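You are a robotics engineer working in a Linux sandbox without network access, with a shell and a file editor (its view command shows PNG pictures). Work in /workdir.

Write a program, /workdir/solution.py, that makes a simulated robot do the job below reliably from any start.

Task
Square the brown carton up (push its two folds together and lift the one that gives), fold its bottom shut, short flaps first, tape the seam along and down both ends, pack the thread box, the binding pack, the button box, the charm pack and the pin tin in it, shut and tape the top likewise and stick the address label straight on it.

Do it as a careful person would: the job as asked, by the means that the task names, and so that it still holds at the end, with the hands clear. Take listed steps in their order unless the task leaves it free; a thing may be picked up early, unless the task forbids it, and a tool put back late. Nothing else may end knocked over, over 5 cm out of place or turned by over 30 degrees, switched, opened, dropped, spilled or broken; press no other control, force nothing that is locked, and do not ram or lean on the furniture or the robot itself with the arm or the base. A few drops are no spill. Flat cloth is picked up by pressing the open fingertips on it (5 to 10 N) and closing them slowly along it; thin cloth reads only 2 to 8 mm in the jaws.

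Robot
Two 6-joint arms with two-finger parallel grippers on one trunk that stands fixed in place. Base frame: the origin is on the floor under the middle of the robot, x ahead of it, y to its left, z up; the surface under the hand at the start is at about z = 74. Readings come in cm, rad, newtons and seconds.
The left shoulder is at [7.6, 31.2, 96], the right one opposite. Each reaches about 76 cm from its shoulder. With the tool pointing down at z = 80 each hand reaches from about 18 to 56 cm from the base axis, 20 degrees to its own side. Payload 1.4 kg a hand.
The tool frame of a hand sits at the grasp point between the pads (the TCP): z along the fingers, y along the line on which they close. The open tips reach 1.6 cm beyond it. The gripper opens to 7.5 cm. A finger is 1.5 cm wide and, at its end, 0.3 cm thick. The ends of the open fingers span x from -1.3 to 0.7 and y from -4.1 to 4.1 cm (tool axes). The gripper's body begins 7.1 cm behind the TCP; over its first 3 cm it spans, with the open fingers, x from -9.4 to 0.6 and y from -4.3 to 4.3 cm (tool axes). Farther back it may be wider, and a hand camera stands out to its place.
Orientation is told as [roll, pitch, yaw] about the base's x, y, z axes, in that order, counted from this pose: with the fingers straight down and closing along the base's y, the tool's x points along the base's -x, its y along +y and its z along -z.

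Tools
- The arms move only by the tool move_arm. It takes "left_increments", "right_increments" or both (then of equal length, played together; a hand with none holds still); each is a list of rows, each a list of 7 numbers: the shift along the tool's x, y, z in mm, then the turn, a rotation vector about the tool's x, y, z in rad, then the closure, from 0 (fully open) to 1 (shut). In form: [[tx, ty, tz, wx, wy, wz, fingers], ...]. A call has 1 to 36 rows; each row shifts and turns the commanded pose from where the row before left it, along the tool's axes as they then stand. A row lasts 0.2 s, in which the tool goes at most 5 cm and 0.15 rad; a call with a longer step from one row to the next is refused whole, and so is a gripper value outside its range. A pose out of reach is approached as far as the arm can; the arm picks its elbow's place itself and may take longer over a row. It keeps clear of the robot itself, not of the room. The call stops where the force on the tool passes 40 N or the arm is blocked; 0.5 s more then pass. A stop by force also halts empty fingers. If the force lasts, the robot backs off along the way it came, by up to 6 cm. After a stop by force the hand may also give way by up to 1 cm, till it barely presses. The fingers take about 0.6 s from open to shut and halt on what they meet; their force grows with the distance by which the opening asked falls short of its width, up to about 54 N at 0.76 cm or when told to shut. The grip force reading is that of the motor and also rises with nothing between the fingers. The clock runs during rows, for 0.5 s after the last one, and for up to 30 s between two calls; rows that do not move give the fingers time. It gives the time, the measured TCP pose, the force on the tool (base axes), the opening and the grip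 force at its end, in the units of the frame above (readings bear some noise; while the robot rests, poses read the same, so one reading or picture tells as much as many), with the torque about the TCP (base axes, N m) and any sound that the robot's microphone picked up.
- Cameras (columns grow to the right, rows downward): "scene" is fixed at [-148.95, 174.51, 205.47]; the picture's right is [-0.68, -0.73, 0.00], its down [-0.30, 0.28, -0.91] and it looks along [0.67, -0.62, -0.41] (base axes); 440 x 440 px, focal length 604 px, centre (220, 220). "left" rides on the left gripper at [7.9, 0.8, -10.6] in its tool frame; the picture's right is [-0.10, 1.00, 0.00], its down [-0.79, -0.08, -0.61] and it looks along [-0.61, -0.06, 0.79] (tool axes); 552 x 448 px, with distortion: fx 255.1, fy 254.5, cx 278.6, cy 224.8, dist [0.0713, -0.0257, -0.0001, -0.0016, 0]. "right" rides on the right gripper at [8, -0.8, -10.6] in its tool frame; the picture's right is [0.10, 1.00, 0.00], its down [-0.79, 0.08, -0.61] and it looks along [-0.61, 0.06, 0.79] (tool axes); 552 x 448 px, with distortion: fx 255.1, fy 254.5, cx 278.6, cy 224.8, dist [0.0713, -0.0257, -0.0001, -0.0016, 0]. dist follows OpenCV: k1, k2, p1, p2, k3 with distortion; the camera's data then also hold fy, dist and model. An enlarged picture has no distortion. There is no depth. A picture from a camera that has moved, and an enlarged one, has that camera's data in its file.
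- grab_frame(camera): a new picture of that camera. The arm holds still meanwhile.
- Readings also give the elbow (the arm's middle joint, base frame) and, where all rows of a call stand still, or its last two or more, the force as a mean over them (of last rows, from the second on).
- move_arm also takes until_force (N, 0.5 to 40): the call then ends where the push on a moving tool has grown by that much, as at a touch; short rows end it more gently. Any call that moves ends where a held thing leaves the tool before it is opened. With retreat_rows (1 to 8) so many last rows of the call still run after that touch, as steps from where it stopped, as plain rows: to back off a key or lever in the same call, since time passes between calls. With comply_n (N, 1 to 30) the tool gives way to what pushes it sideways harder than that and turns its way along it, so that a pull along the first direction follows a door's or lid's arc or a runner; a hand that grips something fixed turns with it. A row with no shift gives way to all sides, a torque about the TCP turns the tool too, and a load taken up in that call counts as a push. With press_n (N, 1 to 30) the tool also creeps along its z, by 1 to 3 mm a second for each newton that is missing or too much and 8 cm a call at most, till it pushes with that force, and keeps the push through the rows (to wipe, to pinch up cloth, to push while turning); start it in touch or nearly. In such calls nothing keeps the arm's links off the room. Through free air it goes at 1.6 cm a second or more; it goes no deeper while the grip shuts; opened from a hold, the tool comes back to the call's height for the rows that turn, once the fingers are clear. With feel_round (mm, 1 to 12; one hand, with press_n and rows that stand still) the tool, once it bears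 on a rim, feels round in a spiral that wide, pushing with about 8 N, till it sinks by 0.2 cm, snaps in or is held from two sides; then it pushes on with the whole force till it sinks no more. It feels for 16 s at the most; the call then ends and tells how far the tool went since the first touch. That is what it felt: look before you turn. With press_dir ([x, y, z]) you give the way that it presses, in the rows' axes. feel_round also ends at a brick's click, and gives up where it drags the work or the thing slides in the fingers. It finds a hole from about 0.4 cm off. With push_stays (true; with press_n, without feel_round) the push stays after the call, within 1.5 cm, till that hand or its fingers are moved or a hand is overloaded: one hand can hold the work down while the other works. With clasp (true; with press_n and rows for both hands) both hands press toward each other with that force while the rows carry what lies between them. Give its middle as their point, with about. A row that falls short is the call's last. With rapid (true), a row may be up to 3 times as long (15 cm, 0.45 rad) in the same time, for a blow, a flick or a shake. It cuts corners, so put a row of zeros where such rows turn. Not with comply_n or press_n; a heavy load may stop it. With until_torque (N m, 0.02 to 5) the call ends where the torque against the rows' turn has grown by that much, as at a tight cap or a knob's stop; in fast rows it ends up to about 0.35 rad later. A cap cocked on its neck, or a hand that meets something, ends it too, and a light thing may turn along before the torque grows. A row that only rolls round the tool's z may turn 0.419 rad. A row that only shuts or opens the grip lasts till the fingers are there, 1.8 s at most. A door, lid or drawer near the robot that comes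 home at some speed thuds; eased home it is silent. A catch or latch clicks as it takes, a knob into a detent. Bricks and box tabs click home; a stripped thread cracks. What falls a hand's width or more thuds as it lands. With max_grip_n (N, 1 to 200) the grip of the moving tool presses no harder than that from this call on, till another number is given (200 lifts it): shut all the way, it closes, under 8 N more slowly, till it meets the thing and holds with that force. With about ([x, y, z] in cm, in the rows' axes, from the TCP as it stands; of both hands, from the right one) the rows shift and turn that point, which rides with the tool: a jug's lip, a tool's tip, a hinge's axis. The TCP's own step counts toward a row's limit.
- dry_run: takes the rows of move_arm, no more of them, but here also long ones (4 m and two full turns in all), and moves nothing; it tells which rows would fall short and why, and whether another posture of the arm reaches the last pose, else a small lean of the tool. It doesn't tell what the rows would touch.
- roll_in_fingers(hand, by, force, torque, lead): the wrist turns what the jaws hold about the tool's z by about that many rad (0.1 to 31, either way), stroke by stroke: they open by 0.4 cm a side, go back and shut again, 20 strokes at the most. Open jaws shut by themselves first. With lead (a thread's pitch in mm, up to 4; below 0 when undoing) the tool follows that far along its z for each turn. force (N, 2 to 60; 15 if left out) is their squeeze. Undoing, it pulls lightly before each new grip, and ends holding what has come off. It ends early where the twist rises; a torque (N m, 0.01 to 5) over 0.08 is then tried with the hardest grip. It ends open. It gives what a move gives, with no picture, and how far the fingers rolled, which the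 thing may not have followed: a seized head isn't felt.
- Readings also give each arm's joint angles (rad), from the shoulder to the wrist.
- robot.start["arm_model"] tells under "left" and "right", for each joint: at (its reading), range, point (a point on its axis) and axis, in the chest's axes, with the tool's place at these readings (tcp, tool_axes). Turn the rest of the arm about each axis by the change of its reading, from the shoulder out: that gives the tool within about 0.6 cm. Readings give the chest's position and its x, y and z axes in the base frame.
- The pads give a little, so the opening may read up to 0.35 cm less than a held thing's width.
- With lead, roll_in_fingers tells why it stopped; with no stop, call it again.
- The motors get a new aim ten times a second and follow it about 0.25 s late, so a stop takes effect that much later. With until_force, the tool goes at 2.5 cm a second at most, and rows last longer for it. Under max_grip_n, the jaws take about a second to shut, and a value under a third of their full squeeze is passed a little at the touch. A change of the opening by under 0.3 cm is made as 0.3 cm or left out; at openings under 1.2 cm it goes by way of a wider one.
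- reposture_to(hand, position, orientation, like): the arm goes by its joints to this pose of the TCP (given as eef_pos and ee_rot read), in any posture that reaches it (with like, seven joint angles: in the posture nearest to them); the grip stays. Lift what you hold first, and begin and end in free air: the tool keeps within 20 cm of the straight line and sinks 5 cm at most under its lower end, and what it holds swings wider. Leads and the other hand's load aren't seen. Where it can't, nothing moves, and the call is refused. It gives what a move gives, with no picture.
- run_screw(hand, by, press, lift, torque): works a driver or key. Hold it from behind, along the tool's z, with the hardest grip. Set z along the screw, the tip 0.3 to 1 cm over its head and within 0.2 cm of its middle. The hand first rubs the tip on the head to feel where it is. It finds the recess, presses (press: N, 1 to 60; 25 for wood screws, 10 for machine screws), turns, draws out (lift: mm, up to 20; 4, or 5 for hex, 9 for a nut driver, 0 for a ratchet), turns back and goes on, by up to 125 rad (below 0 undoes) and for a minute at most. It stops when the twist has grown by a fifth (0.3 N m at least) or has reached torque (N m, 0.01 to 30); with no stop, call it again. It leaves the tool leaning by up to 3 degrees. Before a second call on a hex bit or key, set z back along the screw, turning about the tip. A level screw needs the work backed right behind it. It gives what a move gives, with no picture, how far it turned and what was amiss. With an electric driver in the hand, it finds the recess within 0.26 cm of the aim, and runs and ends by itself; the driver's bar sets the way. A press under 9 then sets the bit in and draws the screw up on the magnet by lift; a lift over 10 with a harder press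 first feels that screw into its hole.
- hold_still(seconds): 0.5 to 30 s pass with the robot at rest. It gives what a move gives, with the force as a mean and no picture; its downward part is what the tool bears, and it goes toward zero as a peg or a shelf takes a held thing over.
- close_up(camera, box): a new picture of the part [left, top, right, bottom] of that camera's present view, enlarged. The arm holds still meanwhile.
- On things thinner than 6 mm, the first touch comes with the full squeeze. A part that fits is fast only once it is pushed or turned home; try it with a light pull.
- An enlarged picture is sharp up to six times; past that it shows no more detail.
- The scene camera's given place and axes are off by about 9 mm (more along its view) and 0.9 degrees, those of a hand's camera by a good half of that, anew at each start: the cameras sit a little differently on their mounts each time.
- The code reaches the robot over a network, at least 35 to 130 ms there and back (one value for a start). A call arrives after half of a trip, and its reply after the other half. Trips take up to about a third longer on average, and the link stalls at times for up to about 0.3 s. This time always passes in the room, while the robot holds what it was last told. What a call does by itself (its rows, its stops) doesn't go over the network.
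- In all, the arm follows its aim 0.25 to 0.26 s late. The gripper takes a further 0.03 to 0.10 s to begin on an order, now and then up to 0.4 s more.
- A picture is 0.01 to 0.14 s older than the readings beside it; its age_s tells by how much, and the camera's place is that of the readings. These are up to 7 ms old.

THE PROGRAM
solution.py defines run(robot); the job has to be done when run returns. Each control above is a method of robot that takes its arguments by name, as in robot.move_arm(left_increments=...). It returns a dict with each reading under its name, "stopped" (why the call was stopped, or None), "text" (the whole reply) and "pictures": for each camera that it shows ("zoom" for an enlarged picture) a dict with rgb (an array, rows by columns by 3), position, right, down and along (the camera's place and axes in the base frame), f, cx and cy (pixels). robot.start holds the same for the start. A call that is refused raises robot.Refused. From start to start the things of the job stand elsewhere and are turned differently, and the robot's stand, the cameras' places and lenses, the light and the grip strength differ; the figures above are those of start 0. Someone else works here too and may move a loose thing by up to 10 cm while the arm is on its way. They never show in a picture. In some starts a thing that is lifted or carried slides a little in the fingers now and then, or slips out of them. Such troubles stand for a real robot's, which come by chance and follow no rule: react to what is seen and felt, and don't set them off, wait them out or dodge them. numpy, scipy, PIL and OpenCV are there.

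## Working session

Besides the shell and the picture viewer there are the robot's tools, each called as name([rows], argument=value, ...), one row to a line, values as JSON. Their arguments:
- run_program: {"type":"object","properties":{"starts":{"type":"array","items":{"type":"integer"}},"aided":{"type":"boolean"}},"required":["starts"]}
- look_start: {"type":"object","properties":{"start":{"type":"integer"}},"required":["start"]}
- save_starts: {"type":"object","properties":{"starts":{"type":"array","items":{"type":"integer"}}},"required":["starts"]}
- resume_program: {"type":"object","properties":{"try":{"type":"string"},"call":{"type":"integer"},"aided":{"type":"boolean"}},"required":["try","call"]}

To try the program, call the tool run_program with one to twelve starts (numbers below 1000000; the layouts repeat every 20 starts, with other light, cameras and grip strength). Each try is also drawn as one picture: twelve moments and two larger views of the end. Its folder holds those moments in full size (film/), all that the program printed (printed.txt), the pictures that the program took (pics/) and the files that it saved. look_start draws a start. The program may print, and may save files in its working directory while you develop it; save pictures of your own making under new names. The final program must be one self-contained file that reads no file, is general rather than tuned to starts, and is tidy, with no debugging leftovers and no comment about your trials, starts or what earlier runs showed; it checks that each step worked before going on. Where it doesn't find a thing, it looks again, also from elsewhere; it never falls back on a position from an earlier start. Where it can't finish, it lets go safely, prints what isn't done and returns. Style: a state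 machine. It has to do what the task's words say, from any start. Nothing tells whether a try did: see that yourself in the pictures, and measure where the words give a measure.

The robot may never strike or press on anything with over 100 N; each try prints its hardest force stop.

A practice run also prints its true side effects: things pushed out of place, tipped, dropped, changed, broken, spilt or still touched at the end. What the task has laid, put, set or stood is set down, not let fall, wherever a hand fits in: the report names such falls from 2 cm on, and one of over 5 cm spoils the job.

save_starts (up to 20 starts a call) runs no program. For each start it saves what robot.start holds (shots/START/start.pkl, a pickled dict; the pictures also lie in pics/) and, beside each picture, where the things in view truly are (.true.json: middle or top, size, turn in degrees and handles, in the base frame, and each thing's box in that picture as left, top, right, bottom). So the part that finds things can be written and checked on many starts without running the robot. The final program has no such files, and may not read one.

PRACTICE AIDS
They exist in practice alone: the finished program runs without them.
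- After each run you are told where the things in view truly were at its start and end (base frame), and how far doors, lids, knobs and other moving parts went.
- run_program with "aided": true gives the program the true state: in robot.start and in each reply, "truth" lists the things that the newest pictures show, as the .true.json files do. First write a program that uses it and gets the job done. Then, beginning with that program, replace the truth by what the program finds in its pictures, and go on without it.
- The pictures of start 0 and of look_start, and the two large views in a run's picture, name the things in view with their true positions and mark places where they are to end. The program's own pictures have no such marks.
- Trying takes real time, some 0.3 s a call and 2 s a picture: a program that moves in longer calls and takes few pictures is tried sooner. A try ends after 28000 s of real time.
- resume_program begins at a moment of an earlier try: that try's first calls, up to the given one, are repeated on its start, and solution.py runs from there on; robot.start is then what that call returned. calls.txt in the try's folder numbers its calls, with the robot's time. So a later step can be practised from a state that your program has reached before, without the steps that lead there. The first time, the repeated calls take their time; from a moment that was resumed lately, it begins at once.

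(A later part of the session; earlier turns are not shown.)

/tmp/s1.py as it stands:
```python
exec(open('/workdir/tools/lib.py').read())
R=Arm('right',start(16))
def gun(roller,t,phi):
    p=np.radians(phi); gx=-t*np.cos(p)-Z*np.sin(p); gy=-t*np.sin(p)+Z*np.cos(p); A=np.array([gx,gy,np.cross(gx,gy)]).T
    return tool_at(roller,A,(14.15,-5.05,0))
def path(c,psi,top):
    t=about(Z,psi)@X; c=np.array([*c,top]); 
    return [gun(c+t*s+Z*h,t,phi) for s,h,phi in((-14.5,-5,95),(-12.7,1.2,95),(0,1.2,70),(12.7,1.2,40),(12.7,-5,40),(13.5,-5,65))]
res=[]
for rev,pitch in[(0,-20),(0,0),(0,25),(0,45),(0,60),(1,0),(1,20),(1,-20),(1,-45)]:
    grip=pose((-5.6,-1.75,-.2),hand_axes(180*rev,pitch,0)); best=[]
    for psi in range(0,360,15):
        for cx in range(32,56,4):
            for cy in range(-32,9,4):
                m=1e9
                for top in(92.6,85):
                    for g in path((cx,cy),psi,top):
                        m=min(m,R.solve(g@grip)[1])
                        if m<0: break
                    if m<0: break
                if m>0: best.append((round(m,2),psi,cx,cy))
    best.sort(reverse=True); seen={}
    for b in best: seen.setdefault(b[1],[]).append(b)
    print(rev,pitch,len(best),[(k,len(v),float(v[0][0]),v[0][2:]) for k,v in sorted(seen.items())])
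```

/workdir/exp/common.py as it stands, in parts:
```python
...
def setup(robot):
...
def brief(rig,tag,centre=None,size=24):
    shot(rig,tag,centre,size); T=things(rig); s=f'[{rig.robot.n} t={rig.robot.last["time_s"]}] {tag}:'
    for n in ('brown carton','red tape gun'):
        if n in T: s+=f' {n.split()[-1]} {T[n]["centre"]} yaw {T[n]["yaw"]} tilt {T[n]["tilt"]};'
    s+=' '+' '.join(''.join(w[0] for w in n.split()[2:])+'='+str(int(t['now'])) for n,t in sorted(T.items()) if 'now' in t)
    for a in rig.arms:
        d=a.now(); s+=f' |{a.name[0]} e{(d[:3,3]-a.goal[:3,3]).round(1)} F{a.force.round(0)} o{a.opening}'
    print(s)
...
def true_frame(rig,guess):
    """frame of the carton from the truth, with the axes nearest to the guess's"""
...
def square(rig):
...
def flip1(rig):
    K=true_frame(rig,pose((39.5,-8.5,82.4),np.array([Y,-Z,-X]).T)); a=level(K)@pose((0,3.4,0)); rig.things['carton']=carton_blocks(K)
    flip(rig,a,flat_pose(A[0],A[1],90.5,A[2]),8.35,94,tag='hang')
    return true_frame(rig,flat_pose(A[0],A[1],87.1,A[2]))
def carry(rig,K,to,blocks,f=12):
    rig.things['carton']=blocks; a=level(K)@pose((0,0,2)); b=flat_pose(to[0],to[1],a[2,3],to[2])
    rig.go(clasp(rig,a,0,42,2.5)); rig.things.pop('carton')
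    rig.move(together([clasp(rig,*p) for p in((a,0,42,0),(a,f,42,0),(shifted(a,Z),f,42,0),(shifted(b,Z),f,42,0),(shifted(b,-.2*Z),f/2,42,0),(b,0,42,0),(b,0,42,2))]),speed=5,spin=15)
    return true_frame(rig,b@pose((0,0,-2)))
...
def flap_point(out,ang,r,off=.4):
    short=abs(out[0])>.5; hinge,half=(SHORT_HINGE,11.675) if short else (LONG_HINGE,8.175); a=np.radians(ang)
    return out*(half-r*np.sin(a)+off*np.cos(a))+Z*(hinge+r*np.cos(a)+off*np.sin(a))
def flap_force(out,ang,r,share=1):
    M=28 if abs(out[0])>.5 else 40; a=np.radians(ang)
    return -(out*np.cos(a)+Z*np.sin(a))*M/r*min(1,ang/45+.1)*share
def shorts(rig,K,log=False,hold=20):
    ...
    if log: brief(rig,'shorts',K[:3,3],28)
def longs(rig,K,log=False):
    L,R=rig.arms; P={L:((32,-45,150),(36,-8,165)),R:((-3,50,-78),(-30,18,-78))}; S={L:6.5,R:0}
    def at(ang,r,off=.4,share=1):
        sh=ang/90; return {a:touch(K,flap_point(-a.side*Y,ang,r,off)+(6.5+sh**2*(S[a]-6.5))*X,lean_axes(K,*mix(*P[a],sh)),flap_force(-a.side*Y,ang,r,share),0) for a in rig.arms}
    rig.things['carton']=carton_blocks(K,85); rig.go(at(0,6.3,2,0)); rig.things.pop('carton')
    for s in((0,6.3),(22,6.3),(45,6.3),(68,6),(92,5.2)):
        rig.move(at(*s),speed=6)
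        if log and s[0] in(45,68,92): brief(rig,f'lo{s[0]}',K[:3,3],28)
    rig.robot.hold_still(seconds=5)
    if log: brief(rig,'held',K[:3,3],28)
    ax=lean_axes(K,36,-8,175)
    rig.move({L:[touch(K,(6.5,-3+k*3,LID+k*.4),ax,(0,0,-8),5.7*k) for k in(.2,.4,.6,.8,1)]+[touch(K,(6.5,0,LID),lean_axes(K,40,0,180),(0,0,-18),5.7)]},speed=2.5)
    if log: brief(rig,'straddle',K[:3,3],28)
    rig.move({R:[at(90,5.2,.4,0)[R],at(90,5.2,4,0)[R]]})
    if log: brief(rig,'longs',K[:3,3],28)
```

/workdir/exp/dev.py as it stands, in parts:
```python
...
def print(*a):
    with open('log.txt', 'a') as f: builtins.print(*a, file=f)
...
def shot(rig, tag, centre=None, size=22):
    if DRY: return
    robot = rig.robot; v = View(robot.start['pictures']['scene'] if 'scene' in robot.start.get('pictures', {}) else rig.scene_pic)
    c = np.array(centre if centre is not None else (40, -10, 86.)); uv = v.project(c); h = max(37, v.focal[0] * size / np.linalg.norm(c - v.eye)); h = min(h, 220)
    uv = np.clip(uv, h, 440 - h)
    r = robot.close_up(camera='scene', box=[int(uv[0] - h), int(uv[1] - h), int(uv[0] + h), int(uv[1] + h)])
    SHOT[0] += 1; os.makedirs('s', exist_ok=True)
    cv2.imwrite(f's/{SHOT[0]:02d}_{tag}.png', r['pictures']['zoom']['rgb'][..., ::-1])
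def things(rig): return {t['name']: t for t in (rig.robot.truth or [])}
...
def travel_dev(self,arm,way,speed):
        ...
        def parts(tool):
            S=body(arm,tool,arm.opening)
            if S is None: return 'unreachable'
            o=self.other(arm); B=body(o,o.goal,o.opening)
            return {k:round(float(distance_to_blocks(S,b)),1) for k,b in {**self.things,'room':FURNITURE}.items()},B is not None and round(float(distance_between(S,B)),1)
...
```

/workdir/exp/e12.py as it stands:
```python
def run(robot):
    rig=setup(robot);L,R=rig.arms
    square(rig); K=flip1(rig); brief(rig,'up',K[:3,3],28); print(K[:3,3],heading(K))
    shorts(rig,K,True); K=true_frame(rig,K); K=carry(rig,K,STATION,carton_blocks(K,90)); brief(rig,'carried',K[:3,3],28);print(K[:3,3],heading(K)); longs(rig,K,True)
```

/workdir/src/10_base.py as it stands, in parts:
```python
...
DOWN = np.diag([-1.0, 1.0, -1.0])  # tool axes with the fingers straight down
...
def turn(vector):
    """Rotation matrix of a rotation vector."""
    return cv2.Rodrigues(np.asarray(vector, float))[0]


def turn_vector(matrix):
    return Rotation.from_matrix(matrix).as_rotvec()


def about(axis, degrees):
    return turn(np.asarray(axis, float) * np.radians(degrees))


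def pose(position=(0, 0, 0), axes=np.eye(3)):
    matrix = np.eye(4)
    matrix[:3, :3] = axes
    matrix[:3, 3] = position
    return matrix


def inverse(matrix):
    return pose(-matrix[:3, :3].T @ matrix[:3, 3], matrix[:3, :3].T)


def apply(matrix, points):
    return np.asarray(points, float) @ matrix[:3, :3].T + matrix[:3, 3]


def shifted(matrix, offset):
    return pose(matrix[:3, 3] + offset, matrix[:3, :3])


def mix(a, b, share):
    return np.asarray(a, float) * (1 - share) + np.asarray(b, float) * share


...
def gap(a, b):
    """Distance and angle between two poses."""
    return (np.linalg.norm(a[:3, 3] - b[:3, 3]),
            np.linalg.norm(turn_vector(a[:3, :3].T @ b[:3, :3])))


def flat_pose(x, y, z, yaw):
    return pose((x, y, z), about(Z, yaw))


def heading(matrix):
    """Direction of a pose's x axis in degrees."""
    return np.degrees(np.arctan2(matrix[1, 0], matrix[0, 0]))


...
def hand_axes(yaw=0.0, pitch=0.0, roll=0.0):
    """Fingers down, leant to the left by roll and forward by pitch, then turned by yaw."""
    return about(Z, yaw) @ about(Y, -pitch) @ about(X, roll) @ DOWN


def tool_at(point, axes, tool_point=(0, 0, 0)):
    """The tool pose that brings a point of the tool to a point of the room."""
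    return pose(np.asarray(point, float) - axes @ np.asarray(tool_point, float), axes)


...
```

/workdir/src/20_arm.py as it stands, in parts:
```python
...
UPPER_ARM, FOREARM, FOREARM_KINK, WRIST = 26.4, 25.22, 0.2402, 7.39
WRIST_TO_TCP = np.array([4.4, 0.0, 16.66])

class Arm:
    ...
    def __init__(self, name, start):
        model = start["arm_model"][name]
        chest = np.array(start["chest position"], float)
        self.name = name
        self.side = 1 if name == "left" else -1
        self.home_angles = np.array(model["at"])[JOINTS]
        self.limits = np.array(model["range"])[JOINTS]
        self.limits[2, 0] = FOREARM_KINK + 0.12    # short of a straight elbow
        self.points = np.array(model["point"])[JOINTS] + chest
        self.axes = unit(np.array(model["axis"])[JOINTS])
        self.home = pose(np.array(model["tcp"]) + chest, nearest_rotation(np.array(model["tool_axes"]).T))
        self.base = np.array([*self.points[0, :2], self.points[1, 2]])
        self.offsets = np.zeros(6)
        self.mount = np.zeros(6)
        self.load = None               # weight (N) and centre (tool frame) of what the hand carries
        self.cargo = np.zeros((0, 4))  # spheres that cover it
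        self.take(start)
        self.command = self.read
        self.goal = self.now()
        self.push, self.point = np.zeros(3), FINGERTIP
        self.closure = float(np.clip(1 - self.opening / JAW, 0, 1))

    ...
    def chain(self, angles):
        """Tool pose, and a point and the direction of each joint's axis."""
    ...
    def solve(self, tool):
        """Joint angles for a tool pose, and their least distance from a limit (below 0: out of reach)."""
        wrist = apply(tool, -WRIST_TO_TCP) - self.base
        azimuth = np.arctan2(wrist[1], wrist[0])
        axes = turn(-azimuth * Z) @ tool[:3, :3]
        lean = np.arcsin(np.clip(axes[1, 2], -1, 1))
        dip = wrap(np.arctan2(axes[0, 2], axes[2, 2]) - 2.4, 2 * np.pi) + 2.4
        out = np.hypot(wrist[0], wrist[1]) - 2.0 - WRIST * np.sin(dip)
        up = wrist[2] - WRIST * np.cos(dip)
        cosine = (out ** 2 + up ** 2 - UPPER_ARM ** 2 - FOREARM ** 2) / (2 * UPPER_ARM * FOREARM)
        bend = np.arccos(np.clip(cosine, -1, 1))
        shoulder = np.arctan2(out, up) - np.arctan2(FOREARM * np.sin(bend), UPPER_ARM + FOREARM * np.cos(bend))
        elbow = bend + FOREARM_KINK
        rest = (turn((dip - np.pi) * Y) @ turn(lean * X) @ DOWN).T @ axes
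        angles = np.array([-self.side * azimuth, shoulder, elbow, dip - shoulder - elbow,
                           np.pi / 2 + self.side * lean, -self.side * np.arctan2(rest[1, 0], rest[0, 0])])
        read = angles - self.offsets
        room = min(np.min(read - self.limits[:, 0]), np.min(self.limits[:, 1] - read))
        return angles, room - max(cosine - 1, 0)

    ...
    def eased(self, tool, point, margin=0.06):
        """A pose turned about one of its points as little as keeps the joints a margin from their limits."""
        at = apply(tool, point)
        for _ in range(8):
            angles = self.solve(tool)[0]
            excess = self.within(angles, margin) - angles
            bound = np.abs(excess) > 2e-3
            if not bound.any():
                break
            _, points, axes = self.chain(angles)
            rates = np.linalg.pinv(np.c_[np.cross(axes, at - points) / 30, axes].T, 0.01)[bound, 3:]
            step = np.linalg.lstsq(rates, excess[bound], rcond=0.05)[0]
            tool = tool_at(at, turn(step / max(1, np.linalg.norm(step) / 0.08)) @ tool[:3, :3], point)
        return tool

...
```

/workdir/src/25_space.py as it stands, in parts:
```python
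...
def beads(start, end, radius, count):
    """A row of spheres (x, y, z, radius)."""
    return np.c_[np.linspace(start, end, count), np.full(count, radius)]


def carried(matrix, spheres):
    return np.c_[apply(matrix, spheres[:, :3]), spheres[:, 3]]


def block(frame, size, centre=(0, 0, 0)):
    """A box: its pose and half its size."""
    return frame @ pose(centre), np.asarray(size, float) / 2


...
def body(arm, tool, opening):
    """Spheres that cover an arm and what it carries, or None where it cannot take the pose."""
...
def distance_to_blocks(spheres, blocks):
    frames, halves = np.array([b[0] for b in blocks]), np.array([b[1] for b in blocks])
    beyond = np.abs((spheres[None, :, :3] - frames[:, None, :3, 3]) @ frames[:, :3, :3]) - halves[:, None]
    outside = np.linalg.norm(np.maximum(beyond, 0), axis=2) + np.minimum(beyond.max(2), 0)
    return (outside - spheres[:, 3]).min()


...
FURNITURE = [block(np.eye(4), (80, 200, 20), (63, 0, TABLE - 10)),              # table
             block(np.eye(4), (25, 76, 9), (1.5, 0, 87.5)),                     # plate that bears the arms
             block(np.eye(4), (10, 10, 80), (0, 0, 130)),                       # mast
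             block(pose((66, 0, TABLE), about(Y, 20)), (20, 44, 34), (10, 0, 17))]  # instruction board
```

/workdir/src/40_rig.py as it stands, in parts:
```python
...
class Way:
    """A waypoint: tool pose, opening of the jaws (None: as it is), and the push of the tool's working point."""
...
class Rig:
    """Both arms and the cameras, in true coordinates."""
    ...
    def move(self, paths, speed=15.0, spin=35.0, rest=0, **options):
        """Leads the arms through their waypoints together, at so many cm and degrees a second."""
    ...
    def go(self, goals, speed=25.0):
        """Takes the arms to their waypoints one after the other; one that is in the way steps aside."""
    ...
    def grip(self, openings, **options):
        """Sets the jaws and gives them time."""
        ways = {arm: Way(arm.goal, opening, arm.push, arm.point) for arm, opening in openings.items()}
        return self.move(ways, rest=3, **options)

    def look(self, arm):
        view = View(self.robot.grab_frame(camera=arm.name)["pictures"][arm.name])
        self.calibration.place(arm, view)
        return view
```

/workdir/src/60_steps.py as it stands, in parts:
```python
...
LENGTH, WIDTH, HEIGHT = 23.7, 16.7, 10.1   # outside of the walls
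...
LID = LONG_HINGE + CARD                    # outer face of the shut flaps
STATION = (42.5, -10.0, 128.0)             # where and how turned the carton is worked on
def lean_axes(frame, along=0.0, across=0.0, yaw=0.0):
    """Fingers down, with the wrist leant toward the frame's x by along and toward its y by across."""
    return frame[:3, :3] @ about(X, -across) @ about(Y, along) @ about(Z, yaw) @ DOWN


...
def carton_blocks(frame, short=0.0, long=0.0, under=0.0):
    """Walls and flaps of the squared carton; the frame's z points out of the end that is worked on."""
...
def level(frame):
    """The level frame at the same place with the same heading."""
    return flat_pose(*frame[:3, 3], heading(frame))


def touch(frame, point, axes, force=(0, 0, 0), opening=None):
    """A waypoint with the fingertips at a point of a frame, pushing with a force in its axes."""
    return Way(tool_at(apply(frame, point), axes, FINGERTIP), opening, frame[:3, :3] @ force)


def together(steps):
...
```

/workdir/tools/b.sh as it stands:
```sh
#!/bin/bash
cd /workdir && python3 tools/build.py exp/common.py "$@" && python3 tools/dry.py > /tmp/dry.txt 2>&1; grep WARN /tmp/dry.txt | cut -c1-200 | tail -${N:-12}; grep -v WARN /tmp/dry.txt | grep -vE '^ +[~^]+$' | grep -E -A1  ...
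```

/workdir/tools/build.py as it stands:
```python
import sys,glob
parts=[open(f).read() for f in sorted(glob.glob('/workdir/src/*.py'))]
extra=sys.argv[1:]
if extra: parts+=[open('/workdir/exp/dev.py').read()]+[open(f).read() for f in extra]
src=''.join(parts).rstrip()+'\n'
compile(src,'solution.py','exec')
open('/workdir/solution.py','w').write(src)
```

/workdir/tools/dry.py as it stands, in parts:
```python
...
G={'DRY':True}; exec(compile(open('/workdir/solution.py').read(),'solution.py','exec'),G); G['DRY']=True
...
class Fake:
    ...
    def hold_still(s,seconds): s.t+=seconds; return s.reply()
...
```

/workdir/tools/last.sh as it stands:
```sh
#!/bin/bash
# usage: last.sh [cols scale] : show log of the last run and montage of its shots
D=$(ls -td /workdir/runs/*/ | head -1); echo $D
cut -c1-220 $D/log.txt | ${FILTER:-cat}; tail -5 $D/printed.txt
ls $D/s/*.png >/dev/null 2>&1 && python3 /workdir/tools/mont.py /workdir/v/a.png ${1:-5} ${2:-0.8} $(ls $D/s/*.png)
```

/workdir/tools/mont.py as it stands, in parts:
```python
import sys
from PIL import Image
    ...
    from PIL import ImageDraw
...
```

View /workdir/v/a.png

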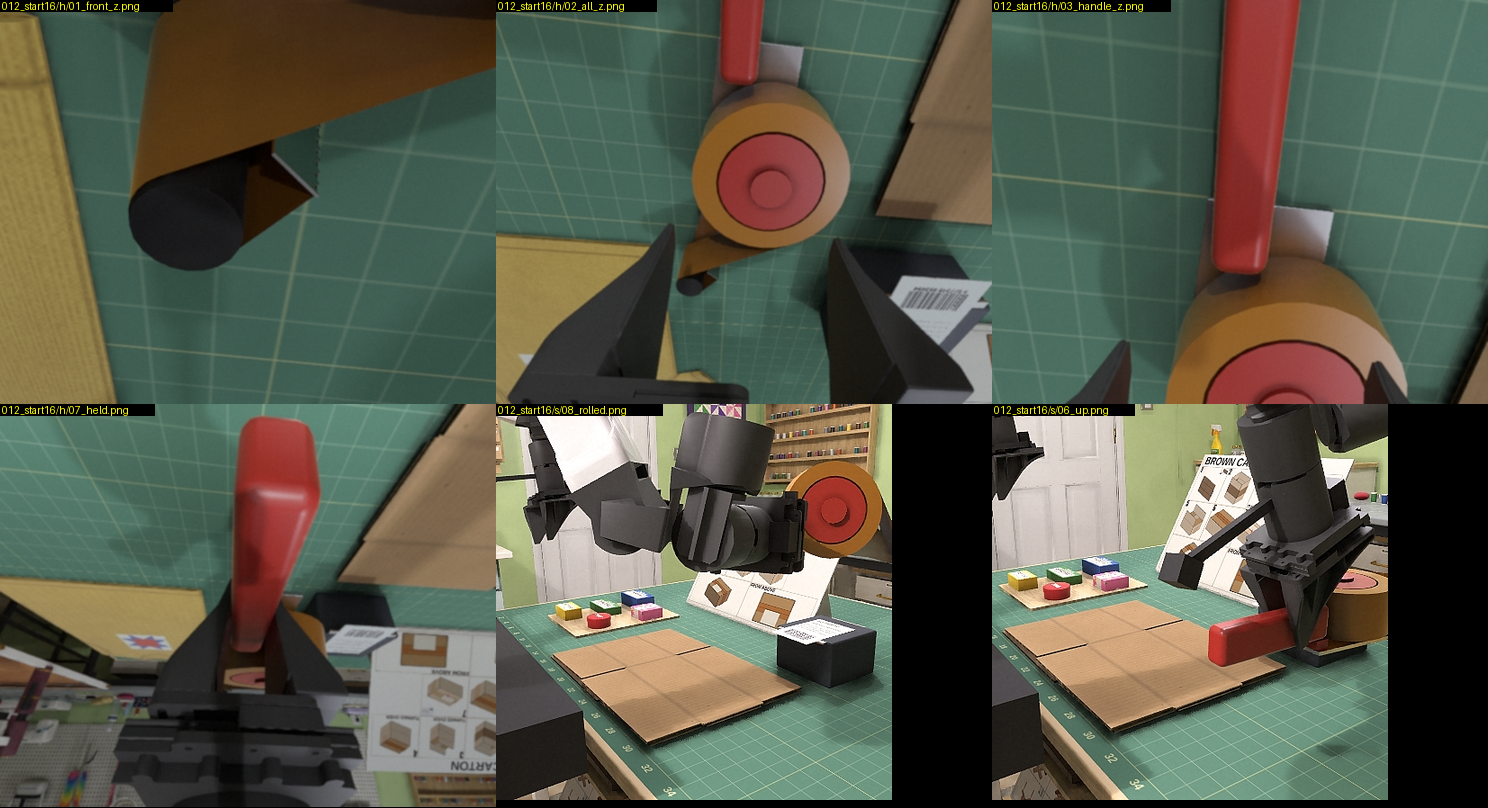

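```bash
cd /workdir && cat > src/62_gun.py <<'EOF'


# ---------------------------------------------------------------- the tape gun

# Its frame lies in its middle, with x toward the roller and z up while it lies on its side.
ROLLER, ROLLER_RADIUS = np.array([14.15, -5.05, 0.0]), 1.2
GUN_WEIGHT, GUN_BALANCE = 4.3, np.array([2.5, 0.5, 0.0])
GUN_SIZE = (30.7, 12.5, 5.8)
FOREHAND = pose((-5.6, -1.75, -0.2), hand_axes(0, 25, 0))     # the grip that reaches it where it lies
BACKHAND = pose((-5.0, -1.75, -0.7), hand_axes(180, -6, 0))   # the grip that can tape
GUN_SPHERES = np.vstack(
    [beads((-14.3, -1.75, z), (-3, -1.75, z), 1.2, 6) for z in (-0.7, 0.7)]
    + [[(3.6 + 4.4 * np.cos(a), 0.9 + 4.4 * np.sin(a), z, 1.0) for a in np.arange(0, 6.28, 0.63)] for z in (-1.9, 1.9)]
    + [beads((-4, -2.7, -2.6), (11, -4.6, -2.6), 0.3, 6), beads(ROLLER - 1.7 * Z, ROLLER + 1.7 * Z, ROLLER_RADIUS, 3)])


def gun_blocks(frame):
    return [block(frame, (13, 2.2, 3.8), (-8.9, -1.75, 0)), block(frame, (10.7, 10.7, 5.8), (3.6, 0.9, 0)),
            block(frame, (7, 5, 5.8), (12, -3.8, 0))]


def gun_over(carton, along, height, tilt):
    """The gun's pose with its roller in the plane of the seam and its handle raised by tilt degrees."""
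    axes = about(Y, -tilt) @ np.array([-X, Z, Y]).T
    return carton @ tool_at((along, 0, height), axes, ROLLER)
EOF
python - <<'EOF'
p='exp/common.py'; s=open(p).read()
i=s.index('def longs(')
s=s[:i].replace("M=28 if abs(out[0])>.5 else 40","M=28 if abs(out[0])>.5 else 42").replace("min(1,ang/45+.1)","min(1,ang/15+.1)")+'''def longs(rig,K,log=False):
    L,R=rig.arms; P={L:((32,-45,150),(36,-8,165)),R:((-3,52,-78),(-30,18,-78))}
    def at(a,ang,r,s,off=.4,share=1,force=None):
        return touch(K,flap_point(-a.side*Y,ang,r,off)+s*X,lean_axes(K,*mix(*P[a],ang/90)),flap_force(-a.side*Y,ang,r,share) if force is None else force,0)
    rig.things['carton']=carton_blocks(K,85); rig.go({L:at(L,0,6.8,5,2,0),R:at(R,0,3.5,5,2,0)}); rig.things.pop('carton')
    st=((0,6.8),(10,6.8),(25,6.8),(45,6.7),(68,6.4),(92,5.5))
    rig.move(together([{L:at(L,a,r,5),R:at(R,0,3.5,5,force=flap_force(-Y,a,r)*(0,-1,0))} for a,r in st]),speed=5)
    if log: brief(rig,'far',K[:3,3],28)
    rig.move({R:[at(R,0,3.5,5,1.5,0),at(R,0,6.8,5,1.5,0)],L:at(L,92,5.5,5,force=(0,0,-15))},speed=6)
    for a,r in st:
        rig.move({R:at(R,a,r,5-6*(a/92)**2),L:at(L,92,5.5,5,force=flap_force(Y,a,r)*(0,-.5,0)-15*Z)},speed=5)
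        if log and a in(25,45,92): brief(rig,f'near{a}',K[:3,3],28)
    rig.robot.hold_still(seconds=6)
    rig.move({R:[at(R,a,r,-1,o,sh) for a,r,o,sh in((70,6,.4,.3),(50,6,.4,0),(45,6,3,0))],L:[at(L,a,r,5,o,sh) for a,r,o,sh in((70,6,.4,.3),(50,6,.4,0),(45,6,3,0))]},speed=8)
    if log: brief(rig,'longs',K[:3,3],28)
def true_gun(rig,guess):
    if DRY: return guess
    t=things(rig)['red tape gun']; return flat_pose(*t['centre'],t['yaw'])
def take_gun(rig,G,grip):
    R=rig.right; rig.things['gun']=gun_blocks(G); g=G@grip
    rig.go({R:Way(g@pose((0,0,-6)),4.5)}); rig.move({R:g},speed=8); rig.grip({R:0}); rig.things.pop('gun')
    R.load=(GUN_WEIGHT,apply(inverse(grip),GUN_BALANCE)); R.cargo=carried(inverse(grip),GUN_SPHERES)
    rig.move({R:shifted(g,5*Z)},speed=6)
def lay_gun(rig,G,grip):
    R=rig.right; g=G@grip
    rig.go({R:shifted(g,4*Z)},speed=18); rig.move({R:shifted(g,.1*Z)},speed=4); R.load=None; R.cargo=np.zeros((0,4)); rig.move({R:g}); rig.grip({R:4.5})
    rig.move({R:g@pose((0,0,-6))}); rig.things['gun']=gun_blocks(G)
HOME=flat_pose(44.9,-47,76.9,0); PARK=flat_pose(38,-55,76.9,40)
def straddle(rig,K,s,along=25):
    L=rig.left; ax=lean_axes(K,along,0,180)
    rig.go({L:touch(K,(s,0,LID+8),ax,opening=7.5)})
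    rig.move({L:[touch(K,(s,0,LID+h),ax,(0,0,-f),o) for h,f,o in((4,0,7.5),(3,8,7),(1.5,14,6),(.3,20,5))]},speed=4)
def roll(K,s,h,tilt,fs=0,fz=0): return Way(gun_over(K,s,h,tilt)@BACKHAND,None,K[:3,:3]@(fs,0,fz),apply(inverse(BACKHAND),ROLLER))
'''
open(p,'w').write(s)
open('exp/e15.py','w').write('''def run(robot):
    rig=setup(robot);L,R=rig.arms
    shot(rig,'gun',(42,-50,78)); take_gun(rig,true_gun(rig,HOME),FOREHAND); lay_gun(rig,PARK,FOREHAND); brief(rig,'parked',(42,-50,78)); G=true_gun(rig,PARK)
    rig.go({R:pose((38,-38,88),hand_axes())})
    square(rig); K=flip1(rig); shot(rig,'up',K[:3,3],28);  K=true_frame(rig,K)
    shorts(rig,K,hold=6); shot(rig,'sh',K[:3,3],28); K=true_frame(rig,K); K=carry(rig,K,STATION,carton_blocks(K,90)); brief(rig,'carried',K[:3,3],28);K=true_frame(rig,K); longs(rig,K,True)
    K=level(true_frame(rig,K)); print(K[:3,3],heading(K)); rig.things['carton']=carton_blocks(K,90,50); take_gun(rig,G,BACKHAND); brief(rig,'taken',(42,-50,80))
    straddle(rig,K,2); rig.things['carton']=carton_blocks(K,90,90); brief(rig,'straddle',K[:3,3],28)
    E=LENGTH/2+1.2; T=LID+1.2; c=K[:3,3]+5*Z
    rig.go({R:roll(K,-E-2.5,LID-5.5,97)},speed=15); rig.things.pop('carton'); brief(rig,'before',c,28); print(things(rig).get('red tape gun'))
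    rig.move({R:[roll(K,-E,LID-5.5,97),roll(K,-E,LID-5.5,97,3)]},speed=3,rest=3); brief(rig,'touch',c,28)
    rig.move({R:[roll(K,-E,LID,97,3,1)]},speed=3); brief(rig,'edge',c,28)
    rig.move({R:[roll(K,-E+.35,LID+.85,95,3,-2),roll(K,-E+1.2,T,90,2,-5),roll(K,-8,T,85,2,-12)]},speed=3); brief(rig,'top',c,28); print(rig.robot.last['text'])
    rig.move({L:[Way(L.goal),shifted(L.goal,(-3,4,4))]},speed=6); brief(rig,'free',c,28)
    rig.go({L:touch(K,(0,-5.8,LID+3),lean_axes(K,40,-35,180),opening=0)}); rig.move({L:[touch(K,(0,-5.8,LID+.4),lean_axes(K,40,-35,180),(0,0,-f)) for f in(0,15)]},speed=4)
    for s,t,f in((-2,80,12),(5,60,8),(11,44,5)):
        rig.move({R:roll(K,s,T,t,2,-f)},speed=4); brief(rig,f'at{s}',c,28)
    rig.move({R:[roll(K,E-1.2,T,42,2,-4),roll(K,E-.35,LID+.85,42,-1,-4),roll(K,E,LID,42,-3,-2),roll(K,E,LID-6.5,42,-3,-2)]},speed=3); brief(rig,'down',c,28)
    for t in(52,62,72):
        b=gun_over(K,0,0,t); reach=max(1.2,-(apply(inverse(K)@b,(13,-2.6,0)))[0])
        rig.move({R:roll(K,LENGTH/2+reach,LID-6.5,t,-4,-2)},speed=3,spin=15); brief(rig,f'cut{t}',c,28)
    rig.move({R:roll(K,E+5,LID-7,60)},speed=3); brief(rig,'off',c,28)
    rig.move({L:[Way(L.goal),shifted(L.goal,(0,5,6))]},speed=6); brief(rig,'end',c,28); print(things(rig))
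''')
EOF
tools/b.sh exp/e15.py; grep 'no way' /tmp/dry/log.txt | tail -4
```

```text
WARN [('take_gun', 929), ('grip', 676)] {'right gun': -1.1}
WARN [('run', 946), ('square', 854)] {'left items': -0.0}
WARN [('run', 946), ('square', 859)] {'left items': -0.0}
WARN [('run', 946), ('square', 860)] {'left items': -0.0}
WARN [('run', 947), ('longs', 919)] {'arms': 0.6}
WARN [('take_gun', 929), ('grip', 676)] {'right gun': -1.1}
    f=Fake(); G['run'](f); print('dry ok, t=%.0f'%f.t)
  File "solution.py", line 949, in run
    straddle(rig,K,2); rig.things['carton']=carton_blocks(K,90,90); brief(rig,'straddle',K[:3,3],28)
--
Trouble: no free way for the left hand
   no way left from ({'feeder': 30.4, 'items': 22.7, 'carton': 3.0, 'room': 11.0}, 43.2) to unreachable
```

```bash
cd /workdir && sed -i 's/S=body(arm,tool,arm.opening)/tool=arm.eased(tool,way.point); S=body(arm,tool,arm.opening)/; s/B=body(o,o.goal,o.opening)/B=body(o,o.eased(o.goal,o.point),o.opening)/' exp/dev.py && tools/b.sh exp/e15.py | tail -1; grep 'no way' /tmp/dry/log.txt | tail -4; cat > /tmp/t.py <<'EOF'
exec(open('/workdir/exp/s1.py').read())
K=flat_pose(42.5,-10,87.1,128)
for s in (2,6):
  for h in (0,4,8):
    for al in (25,35,45):
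        w=touch(K,(s,0,LID+h),lean_axes(K,al,0,180)); e=L.eased(w.tool,w.point); print(s,h,al,np.round(L.solve(w.tool)[0],2),round(L.solve(w.tool)[1],2),round(L.solve(e)[1],2),round(np.degrees(gap(e,w.tool)[1])))
EOF
python /tmp/t.py
```

```text
Trouble: no free way for the left hand
   no way left from ({'feeder': 30.4, 'items': 22.7, 'carton': 3.0, 'room': 11.0}, 43.2) to unreachable
2 0 25 [ 0.8  0.8  1.   1.   1.5 -0.1] 0.56 0.56 0
2 0 35 [ 0.8  0.6  1.4  0.6  1.5 -0.1] 0.92 0.92 0
2 0 45 [ 0.8  0.4  1.7  0.3  1.5 -0.1] 1.25 1.25 0
2 4 25 [ 0.8  0.8  0.7  1.2  1.5 -0.1] 0.36 0.36 0
2 4 35 [ 0.8  0.5  1.2  0.8  1.5 -0.1] 0.76 0.76 0
2 4 45 [ 0.8  0.4  1.5  0.4  1.5 -0.1] 1.1 1.1 0
2 8 25 [ 0.8  1.   0.2  1.5  1.5 -0.1] -0.16 -0.32 5
2 8 35 [ 0.8  0.6  1.   0.9  1.5 -0.1] 0.59 0.59 0
2 8 45 [ 0.8  0.4  1.4  0.6  1.5 -0.1] 0.95 0.95 0
6 0 25 [ 0.8  0.6  1.3  0.9  1.5 -0.1] 0.68 0.68 0
6 0 35 [ 0.8  0.4  1.6  0.5  1.5 -0.1] 0.99 0.99 0
6 0 45 [ 0.8  0.3  1.9  0.2  1.5 -0.1] 1.2 1.2 0
6 4 25 [ 0.8  0.6  1.1  1.   1.5 -0.1] 0.51 0.51 0
6 4 35 [ 0.8  0.4  1.5  0.7  1.5 -0.1] 0.84 0.84 0
6 4 45 [ 0.8  0.2  1.7  0.4  1.5 -0.1] 1.15 1.15 0
6 8 25 [ 0.8  0.6  0.9  1.2  1.5 -0.1] 0.32 0.32 0
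6 8 35 [ 0.8  0.4  1.3  0.9  1.5 -0.1] 0.68 0.68 0
6 8 45 [ 0.8  0.2  1.6  0.5  1.5 -0.1] 0.99 0.99 0
```

```bash
cd /workdir && python - <<'EOF'
p='src/20_arm.py'; s=open(p).read()
s=s.replace("FOREARM_KINK + 0.12    # short of a straight elbow","FOREARM_KINK + LEAST_BEND")
s=s.replace("WRIST_TO_TCP =","LEAST_BEND = 0.25                                           # keeps the elbow short of straight\nWRIST_TO_TCP =",1)
s=s.replace("bend = np.arccos(np.clip(cosine, -1, 1))","bend = np.arccos(np.clip(cosine, -1, np.cos(LEAST_BEND)))")
s=s.replace('''        read = angles - self.offsets
''','''        angles[2] -= max(cosine - np.cos(LEAST_BEND), 0) / np.sin(LEAST_BEND)
        read = angles - self.offsets
''')
s=s.replace('''        room = min(np.min(read - self.limits[:, 0]), np.min(self.limits[:, 1] - read))
        return angles, room - max(cosine - 1, 0)''','''        return angles, min(np.min(read - self.limits[:, 0]), np.min(self.limits[:, 1] - read))''')
i=s.index("            _, points, axes = self.chain(angles)\n            rates"); j=s.index("            tool = tool_at(at, turn(step")
s=s[:i]+'''            tried = [self.solve(tool_at(at, turn(0.005 * axis) @ tool[:3, :3], point))[0] for axis in (X, Y, Z)]
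            step = np.linalg.lstsq((tried - angles).T[bound] / 0.005, excess[bound], rcond=0.02)[0]
'''+s[j:]
s=s.replace("np.linalg.norm(step) / 0.08)","np.linalg.norm(step) / 0.1)")
open(p,'w').write(s)
EOF
python /tmp/t.py | sed -n 7,8p; sed -i 's/straddle(rig,K,2)/straddle(rig,K,3,28)/' exp/e15.py; tools/b.sh exp/e15.py | tail -9; grep 'no way' /tmp/dry/log.txt | tail -4
```

```text
2 8 25 [ 0.8  0.8  0.2  1.4  1.5 -0.1] -0.31 0.06 3
2 8 35 [ 0.8  0.6  1.   0.9  1.5 -0.1] 0.52 0.52 0
WARN [('take_gun', 929), ('grip', 676)] {'right gun': -1.1}
WARN [('run', 946), ('square', 854)] {'left items': -0.0}
WARN [('run', 946), ('square', 859)] {'left items': -0.0}
WARN [('run', 946), ('square', 860)] {'left items': -0.0}
WARN [('run', 947), ('longs', 919)] {'arms': 0.6}
WARN [('take_gun', 929), ('grip', 676)] {'right gun': -1.1}
WARN [('run', 958)] {'arms': 0.2}
WARN [('run', 959)] {'arms': -0.9}
dry ok, t=239
```

```bash
cd /workdir && sed -n 958,959p solution.py | cut -c1-120; sed -i 's/(0,-5.8,LID+3),lean_axes(K,40,-35,180)/(0,-6.3,LID+3),lean_axes(K,35,-45,180)/; s/(0,-5.8,LID+.4),lean_axes(K,40,-35,180)/(0,-6.3,LID+.4),lean_axes(K,35,-45,180)/' exp/e15.py; tools/b.sh exp/e15.py | tail -3
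```

```text
        rig.move({R:roll(K,s,T,t,2,-f)},speed=4); brief(rig,f'at{s}',c,28)
    rig.move({R:[roll(K,E-1.2,T,42,2,-4),roll(K,E-.35,LID+.85,42,-1,-4),roll(K,E,LID,42,-3,-2),roll(K,E,LID-6.5,42,-3,-2
WARN [('run', 959)] {'arms': -0.1}
WARN [('run', 962)] {'arms': 0.3}
dry ok, t=240
```

run_program(starts=[16], aided=true)

```text
start 16: the program crashed; ended at 17 s after 22 calls; force stops 0; side effects: none; picture: runs/028_start16/film.png
truly, at the start (base frame, cm): brown carton middle [39.5, -8.5, 74.2], turned -90.0 degrees; thread box middle [56.0, 25.0, 76.1], turned -90.0 degrees; brown carton inside top [35.0, -8.5, 82.3], turned -90.0 degrees; binding pack middle [47.0, 25.0, 75.6], turned -90.0 degrees; button box middle [38.0, 26.0, 75.9], turned -90.0 degrees; charm pack middle [53.0, 14.3, 75.8], turned -90.0 degrees; pin tin middle [41.0, 14.5, 75.7], turned -90.0 degrees; address label middle [59.9, -31.0, 81.5], turned -90.0 degrees; brown carton front bottom flap middle [30.4, -8.5, 74.2], turned to 0.0 degrees (shut 90.0, open 0.0); brown carton left bottom flap middle [30.8, -5.0, 74.8], turned to 0.0 degrees (shut 90.0, open 0.0); brown carton left wall middle [39.5, -5.0, 74.8], turned to 2.0 degrees (shut 90.0, open 0.0); brown carton back bottom flap middle [30.4, -24.5, 75.1], turned to 0.0 degrees (shut 90.0, open 0.0); order board middle [47.0, 20.5, 74.3], turned -90.0 degrees; brown carton back wall middle [39.5, -24.5, 75.1], turned to 178.0 degrees (shut 90.0, open 0.0); brown carton right bottom flap middle [30.8, -28.0, 74.5], turned to -0.0 degrees (shut 90.0, open 0.0); brown carton right wall middle [39.5, -28.0, 74.5], turned to 2.0 degrees (shut 90.0, open 0.0)
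truly, at the end (base frame, cm): brown carton middle [39.5, -8.5, 74.2], turned -90.0 degrees; thread box middle [56.0, 25.0, 76.1], turned -90.0 degrees; brown carton inside top [35.0, -8.5, 82.3], turned -90.0 degrees; binding pack middle [47.0, 25.0, 75.6], turned -90.0 degrees; button box middle [38.0, 26.0, 75.9], turned -90.0 degrees; charm pack middle [53.0, 14.3, 75.8], turned -90.0 degrees; pin tin middle [41.0, 14.5, 75.7], turned -90.0 degrees; address label middle [59.9, -31.0, 81.5], turned -90.0 degrees; brown carton back bottom flap middle [30.4, -24.5, 75.1], turned to 0.0 degrees (shut 90.0, open 0.0); brown carton right bottom flap middle [30.8, -28.0, 74.5], turned to -0.0 degrees (shut 90.0, open 0.0); brown carton back wall middle [39.5, -24.5, 75.1], turned to 178.0 degrees (shut 90.0, open 0.0); brown carton right wall middle [39.5, -28.0, 74.5], turned to 2.0 degrees (shut 90.0, open 0.0); order board middle [47.0, 20.5, 74.3], turned -90.0 degrees; brown carton back top flap middle [48.6, -24.5, 75.1], turned to 0.0 degrees (shut 90.0, open 0.0); brown carton right top flap middle [48.2, -28.0, 74.5], turned to -0.0 degrees (shut 90.0, open 0.0); brown carton front bottom flap middle [30.4, -8.5, 74.2], turned to 0.0 degrees (shut 90.0, open 0.0)
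truly, parts that move: brown carton front bottom flap turns from 90 (shut) to 0 (open) degrees: 0 at the start, 0 to 0 on the way, 0 at the end; brown carton left bottom flap turns from 90 (shut) to 0 (open) degrees: 0 at the start, 0 to 0 on the way, 0 at the end; brown carton left wall turns from 90 (shut) to 0 (open) degrees: 2 at the start, 2 to 2 on the way, 2 at the end; brown carton back bottom flap turns from 90 (shut) to 0 (open) degrees: 0 at the start, 0 to 0 on the way, 0 at the end; brown carton back wall turns from 90 (shut) to 0 (open) degrees: 178 at the start, 178 to 178 on the way, 178 at the end; brown carton right bottom flap turns from 90 (shut) to 0 (open) degrees: -0 at the start, -0 to -0 on the way, -0 at the end; brown carton right wall turns from 90 (shut) to 0 (open) degrees: 2 at the start, 2 to 2 on the way, 2 at the end; brown carton right top flap turns from 90 (shut) to 0 (open) degrees: -0 at the start, -0 to -0 on the way, -0 at the end
Traceback (most recent call last):
  File "solution.py", line 944, in run
    shot(rig,'gun',(42,-50,78)); take_gun(rig,true_gun(rig,HOME),FOREHAND); lay_gun(rig,PARK,FOREHAND); brief(rig,'parked',(42,-50,78)); G=true_gun(rig,PARK)
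                                              ~~~~~~~~^^^^^^^^^^
  File "solution.py", line 926, in true_gun
    t=things(rig)['red tape gun']; return flat_pose(*t['centre'],t['yaw'])
      ~~~~~~~~~~~^^^^^^^^^^^^^^^^
KeyError: 'red tape gun'
```

```bash
cd /workdir && FILTER="grep -v -E ^(left|right|chest|time)" tools/last.sh 6 0.58
```

```text
/workdir/runs/028_start16/
cal [np.int64(7), np.int64(6)] [-0.    0.89 10.63] [array([-0.12, -0.96, -0.14, -1.81, -0.54, -4.7 ]), array([-0.74, -0.46, -0.62, -1.16, -2.94,  0.18])]
                                              ~~~~~~~~^^^^^^^^^^
  File "solution.py", line 926, in true_gun
    t=things(rig)['red tape gun']; return flat_pose(*t['centre'],t['yaw'])
      ~~~~~~~~~~~^^^^^^^^^^^^^^^^
KeyError: 'red tape gun'
```

View /workdir/v/a.png

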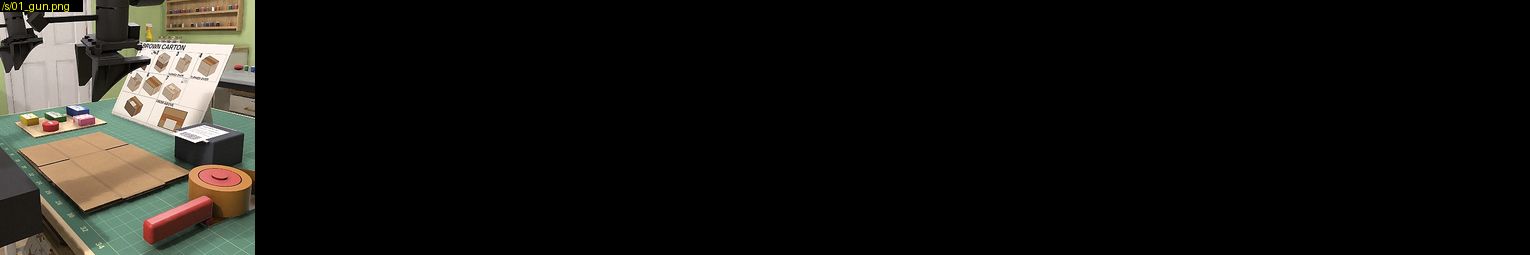

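```bash
cd /workdir && python - <<'EOF'
p='exp/common.py'; s=open(p).read()
s=s.replace("t=things(rig)['red tape gun']; return flat_pose(*t['centre'],t['yaw'])","rig.look(rig.right); t=things(rig).get('red tape gun'); print('gun',t and (t['centre'],t['yaw'])); return flat_pose(*t['centre'],t['yaw']) if t else guess")
open(p,'w').write(s)
EOF
tools/b.sh exp/e15.py | tail -1
```

```text
dry ok, t=240
```

run_program(starts=[16], aided=true)

```text
start 16: the program crashed; ended at 72 s after 44 calls; force stops 0; side effects: none; picture: runs/029_start16/film.png
truly, at the start (base frame, cm): brown carton middle [39.5, -8.5, 74.2], turned -90.0 degrees; thread box middle [56.0, 25.0, 76.1], turned -90.0 degrees; brown carton inside top [35.0, -8.5, 82.3], turned -90.0 degrees; binding pack middle [47.0, 25.0, 75.6], turned -90.0 degrees; button box middle [38.0, 26.0, 75.9], turned -90.0 degrees; charm pack middle [53.0, 14.3, 75.8], turned -90.0 degrees; pin tin middle [41.0, 14.5, 75.7], turned -90.0 degrees; address label middle [59.9, -31.0, 81.5], turned -90.0 degrees; brown carton front bottom flap middle [30.4, -8.5, 74.2], turned to 0.0 degrees (shut 90.0, open 0.0); brown carton left bottom flap middle [30.8, -5.0, 74.8], turned to 0.0 degrees (shut 90.0, open 0.0); brown carton left wall middle [39.5, -5.0, 74.8], turned to 2.0 degrees (shut 90.0, open 0.0); brown carton back bottom flap middle [30.4, -24.5, 75.1], turned to 0.0 degrees (shut 90.0, open 0.0); order board middle [47.0, 20.5, 74.3], turned -90.0 degrees; brown carton back wall middle [39.5, -24.5, 75.1], turned to 178.0 degrees (shut 90.0, open 0.0); brown carton right bottom flap middle [30.8, -28.0, 74.5], turned to -0.0 degrees (shut 90.0, open 0.0); brown carton right wall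 middle [39.5, -28.0, 74.5], turned to 2.0 degrees (shut 90.0, open 0.0)
truly, at the end (base frame, cm): brown carton middle [39.5, -7.9, 74.2], turned -89.0 degrees; thread box middle [56.0, 25.0, 76.1], turned -90.0 degrees; brown carton inside top [35.1, -8.0, 82.3], turned -89.0 degrees; binding pack middle [47.0, 25.0, 75.6], turned -90.0 degrees; button box middle [38.0, 26.0, 75.9], turned -90.0 degrees; charm pack middle [53.0, 14.3, 75.8], turned -90.0 degrees; pin tin middle [41.0, 14.5, 75.7], turned -90.0 degrees; address label middle [59.9, -31.0, 81.5], turned -90.0 degrees; brown carton left bottom flap middle [30.6, 3.8, 82.4], turned to -0.0 degrees (shut 90.0, open 0.0); brown carton left wall middle [39.4, 3.9, 82.4], turned to 90.8 degrees (shut 90.0, open 0.0); brown carton right wall middle [39.7, -19.5, 82.4], turned to 90.8 degrees (shut 90.0, open 0.0); brown carton right bottom flap middle [30.9, -19.6, 82.4], turned to -0.0 degrees (shut 90.0, open 0.0); brown carton left top flap middle [48.1, 4.0, 82.4], turned to -0.0 degrees (shut 90.0, open 0.0); brown carton right top flap middle [48.4, -19.4, 82.4], turned to -0.0 degrees (shut 90.0, open 0.0); brown carton back bottom flap middle [30.4, -7.8, 90.5], turned to 0.0 degrees (shut 90.0, open 0.0); brown carton back wall middle [39.5, -7.7, 90.5], turned to 89.2 degrees (shut 90.0, open 0.0)
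truly, parts that move: brown carton front bottom flap turns from 90 (shut) to 0 (open) degrees: 0 at the start, 0 to 0.1 on the way, 0.1 at the end; brown carton left bottom flap turns from 90 (shut) to 0 (open) degrees: 0 at the start, 0 to 0 on the way, -0 at the end; brown carton left wall turns from 90 (shut) to 0 (open) degrees: 2 at the start, 2 to 94.4 on the way, 90.8 at the end; brown carton back bottom flap turns from 90 (shut) to 0 (open) degrees: 0 at the start, 0 to 0 on the way, 0 at the end; brown carton back wall turns from 90 (shut) to 0 (open) degrees: 178 at the start, 45 to 178 on the way, 89.2 at the end; brown carton right bottom flap turns from 90 (shut) to 0 (open) degrees: -0 at the start, -0 to -0 on the way, -0 at the end; brown carton right wall turns from 90 (shut) to 0 (open) degrees: 2 at the start, 2 to 135 on the way, 90.8 at the end; brown carton right top flap turns from 90 (shut) to 0 (open) degrees: -0 at the start, -0 to -0 on the way, -0 at the end
Traceback (most recent call last):
  File "solution.py", line 946, in run
    square(rig); K=flip1(rig); shot(rig,'up',K[:3,3],28);  K=true_frame(rig,K)
                   ~~~~~^^^^^
  File "solution.py", line 880, in flip1
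    flip(rig,a,flat_pose(A[0],A[1],90.5,A[2]),8.35,94,tag='hang')
    ~~~~^^^^^^^^^^^^^^^^^^^^^^^^^^^^^^^^^^^^^^^^^^^^^^^^^^^^^^^^^
  File "solution.py", line 870, in flip
    rig.go(clasp(rig,a,0,s0,2.5)); rig.things.pop('carton')
    ~~~~~~^^^^^^^^^^^^^^^^^^^^^^^
  File "solution.py", line 667, in go
    done = next((arm for arm, way in waiting.items() if self.travel(arm, way, speed)), None)
  File "solution.py", line 667, in <genexpr>
    done = next((arm for arm, way in waiting.items() if self.travel(arm, way, speed)), None)
                                                        ~~~~~~~~~~~^^^^^^^^^^^^^^^^^
  File "solution.py", line 797, in travel_dev
    ok=_travel(self,arm,way,speed)
  File "solution.py", line 659, in travel
    self.move({arm: [Way(tool) for tool in tools[:-1]] + [way]}, speed=speed, spin=42)
    ~~~~~~~~~^^^^^^^^^^^^^^^^^^^^^^^^^^^^^^^^^^^^^^^^^^^^^^^^^^^^^^^^^^^^^^^^^^^^^^^^^
  File "solution.py", line 591, in move
    raise Trouble("an arm was stopped: " + (reply["stopped"] or "out of reach"))
<run_path>.Trouble: an arm was stopped: out of reach
```

```bash
cd /workdir && FILTER="grep -v -E ^(left|right|chest|time)" tools/last.sh 6 0.58
```

```text
/workdir/runs/029_start16/
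cal [np.int64(7), np.int64(6)] [-0.   -1.63 -9.7 ] [array([-0.16, -0.99, -0.12, -1.81, -0.57, -4.63]), array([-0.78, -0.48, -0.59, -1.19, -2.99,  0.11])]
gun None
[33 t=32.6] parked: carton [39.5, -8.5, 74.2] yaw -90.0 tilt 0; gun [38.0, -54.5, 76.9] yaw 41.0 tilt 0; fbf=0 lbf=0 ltf=0 lw=2 rbf=0 rw=2 |l e[ 0. -0. -0.] F[-1. -0.  1.] o7.51 |r e[-0.2  0.2 -0.3] F[-0.  1. -1.] o4.49
gun ([38.0, -54.5, 76.9], 41.0)
   ! 44 left hand out of reach, approached as far as the arm can: row 25 (row 25: the arm would meet the robot's body; short by 0.9 cm and 0.035 rad)
    self.move({arm: [Way(tool) for tool in tools[:-1]] + [way]}, speed=speed, spin=42)
    ~~~~~~~~~^^^^^^^^^^^^^^^^^^^^^^^^^^^^^^^^^^^^^^^^^^^^^^^^^^^^^^^^^^^^^^^^^^^^^^^^^
  File "solution.py", line 591, in move
    raise Trouble("an arm was stopped: " + (reply["stopped"] or "out of reach"))
<run_path>.Trouble: an arm was stopped: out of reach
```

View /workdir/v/a.png

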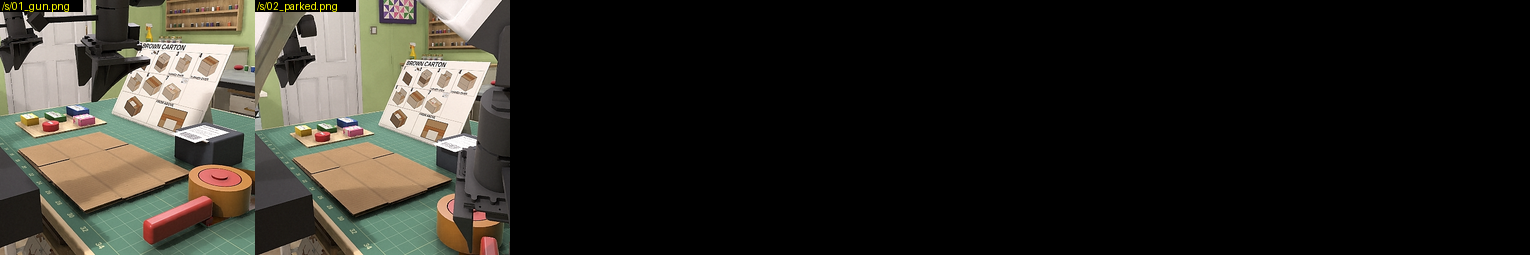

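```bash
cd /workdir && cat > exp/e16.py <<'EOF'
def run(robot):
    rig=Rig(robot); L,R=rig.arms; rng=np.random.default_rng(1); out=[]
    for arm in rig.arms:
      n=0
      while n<(450 if arm is L else 150):
        p=np.array([rng.uniform(22,48),arm.side*rng.uniform(-15,55),rng.uniform(76,104)])
        T=pose(p,about(Y,-rng.uniform(-10,85))@about(X,rng.uniform(-60,60))@about(Z,rng.uniform(-120,120))@DOWN)
        q,m=arm.solve(T); S=body(arm,T,0)
        if m<.06 or S is None or (q[2]<1.9 and distance_to_blocks(S,FURNITURE[1:3])>8): continue
        n+=1; d=inverse(arm.read)@T
        t='' if DRY else robot.dry_run(**{arm.name+'_increments':[[float(v) for v in(*d[:3,3]*10,*turn_vector(d[:3,:3]),0)]]})['text']
        out.append((arm.name,T,t))
    pickle.dump(out,open('probe.pkl','wb'))
EOF
tools/b.sh exp/e16.py
```

```text
dry ok, t=0
```

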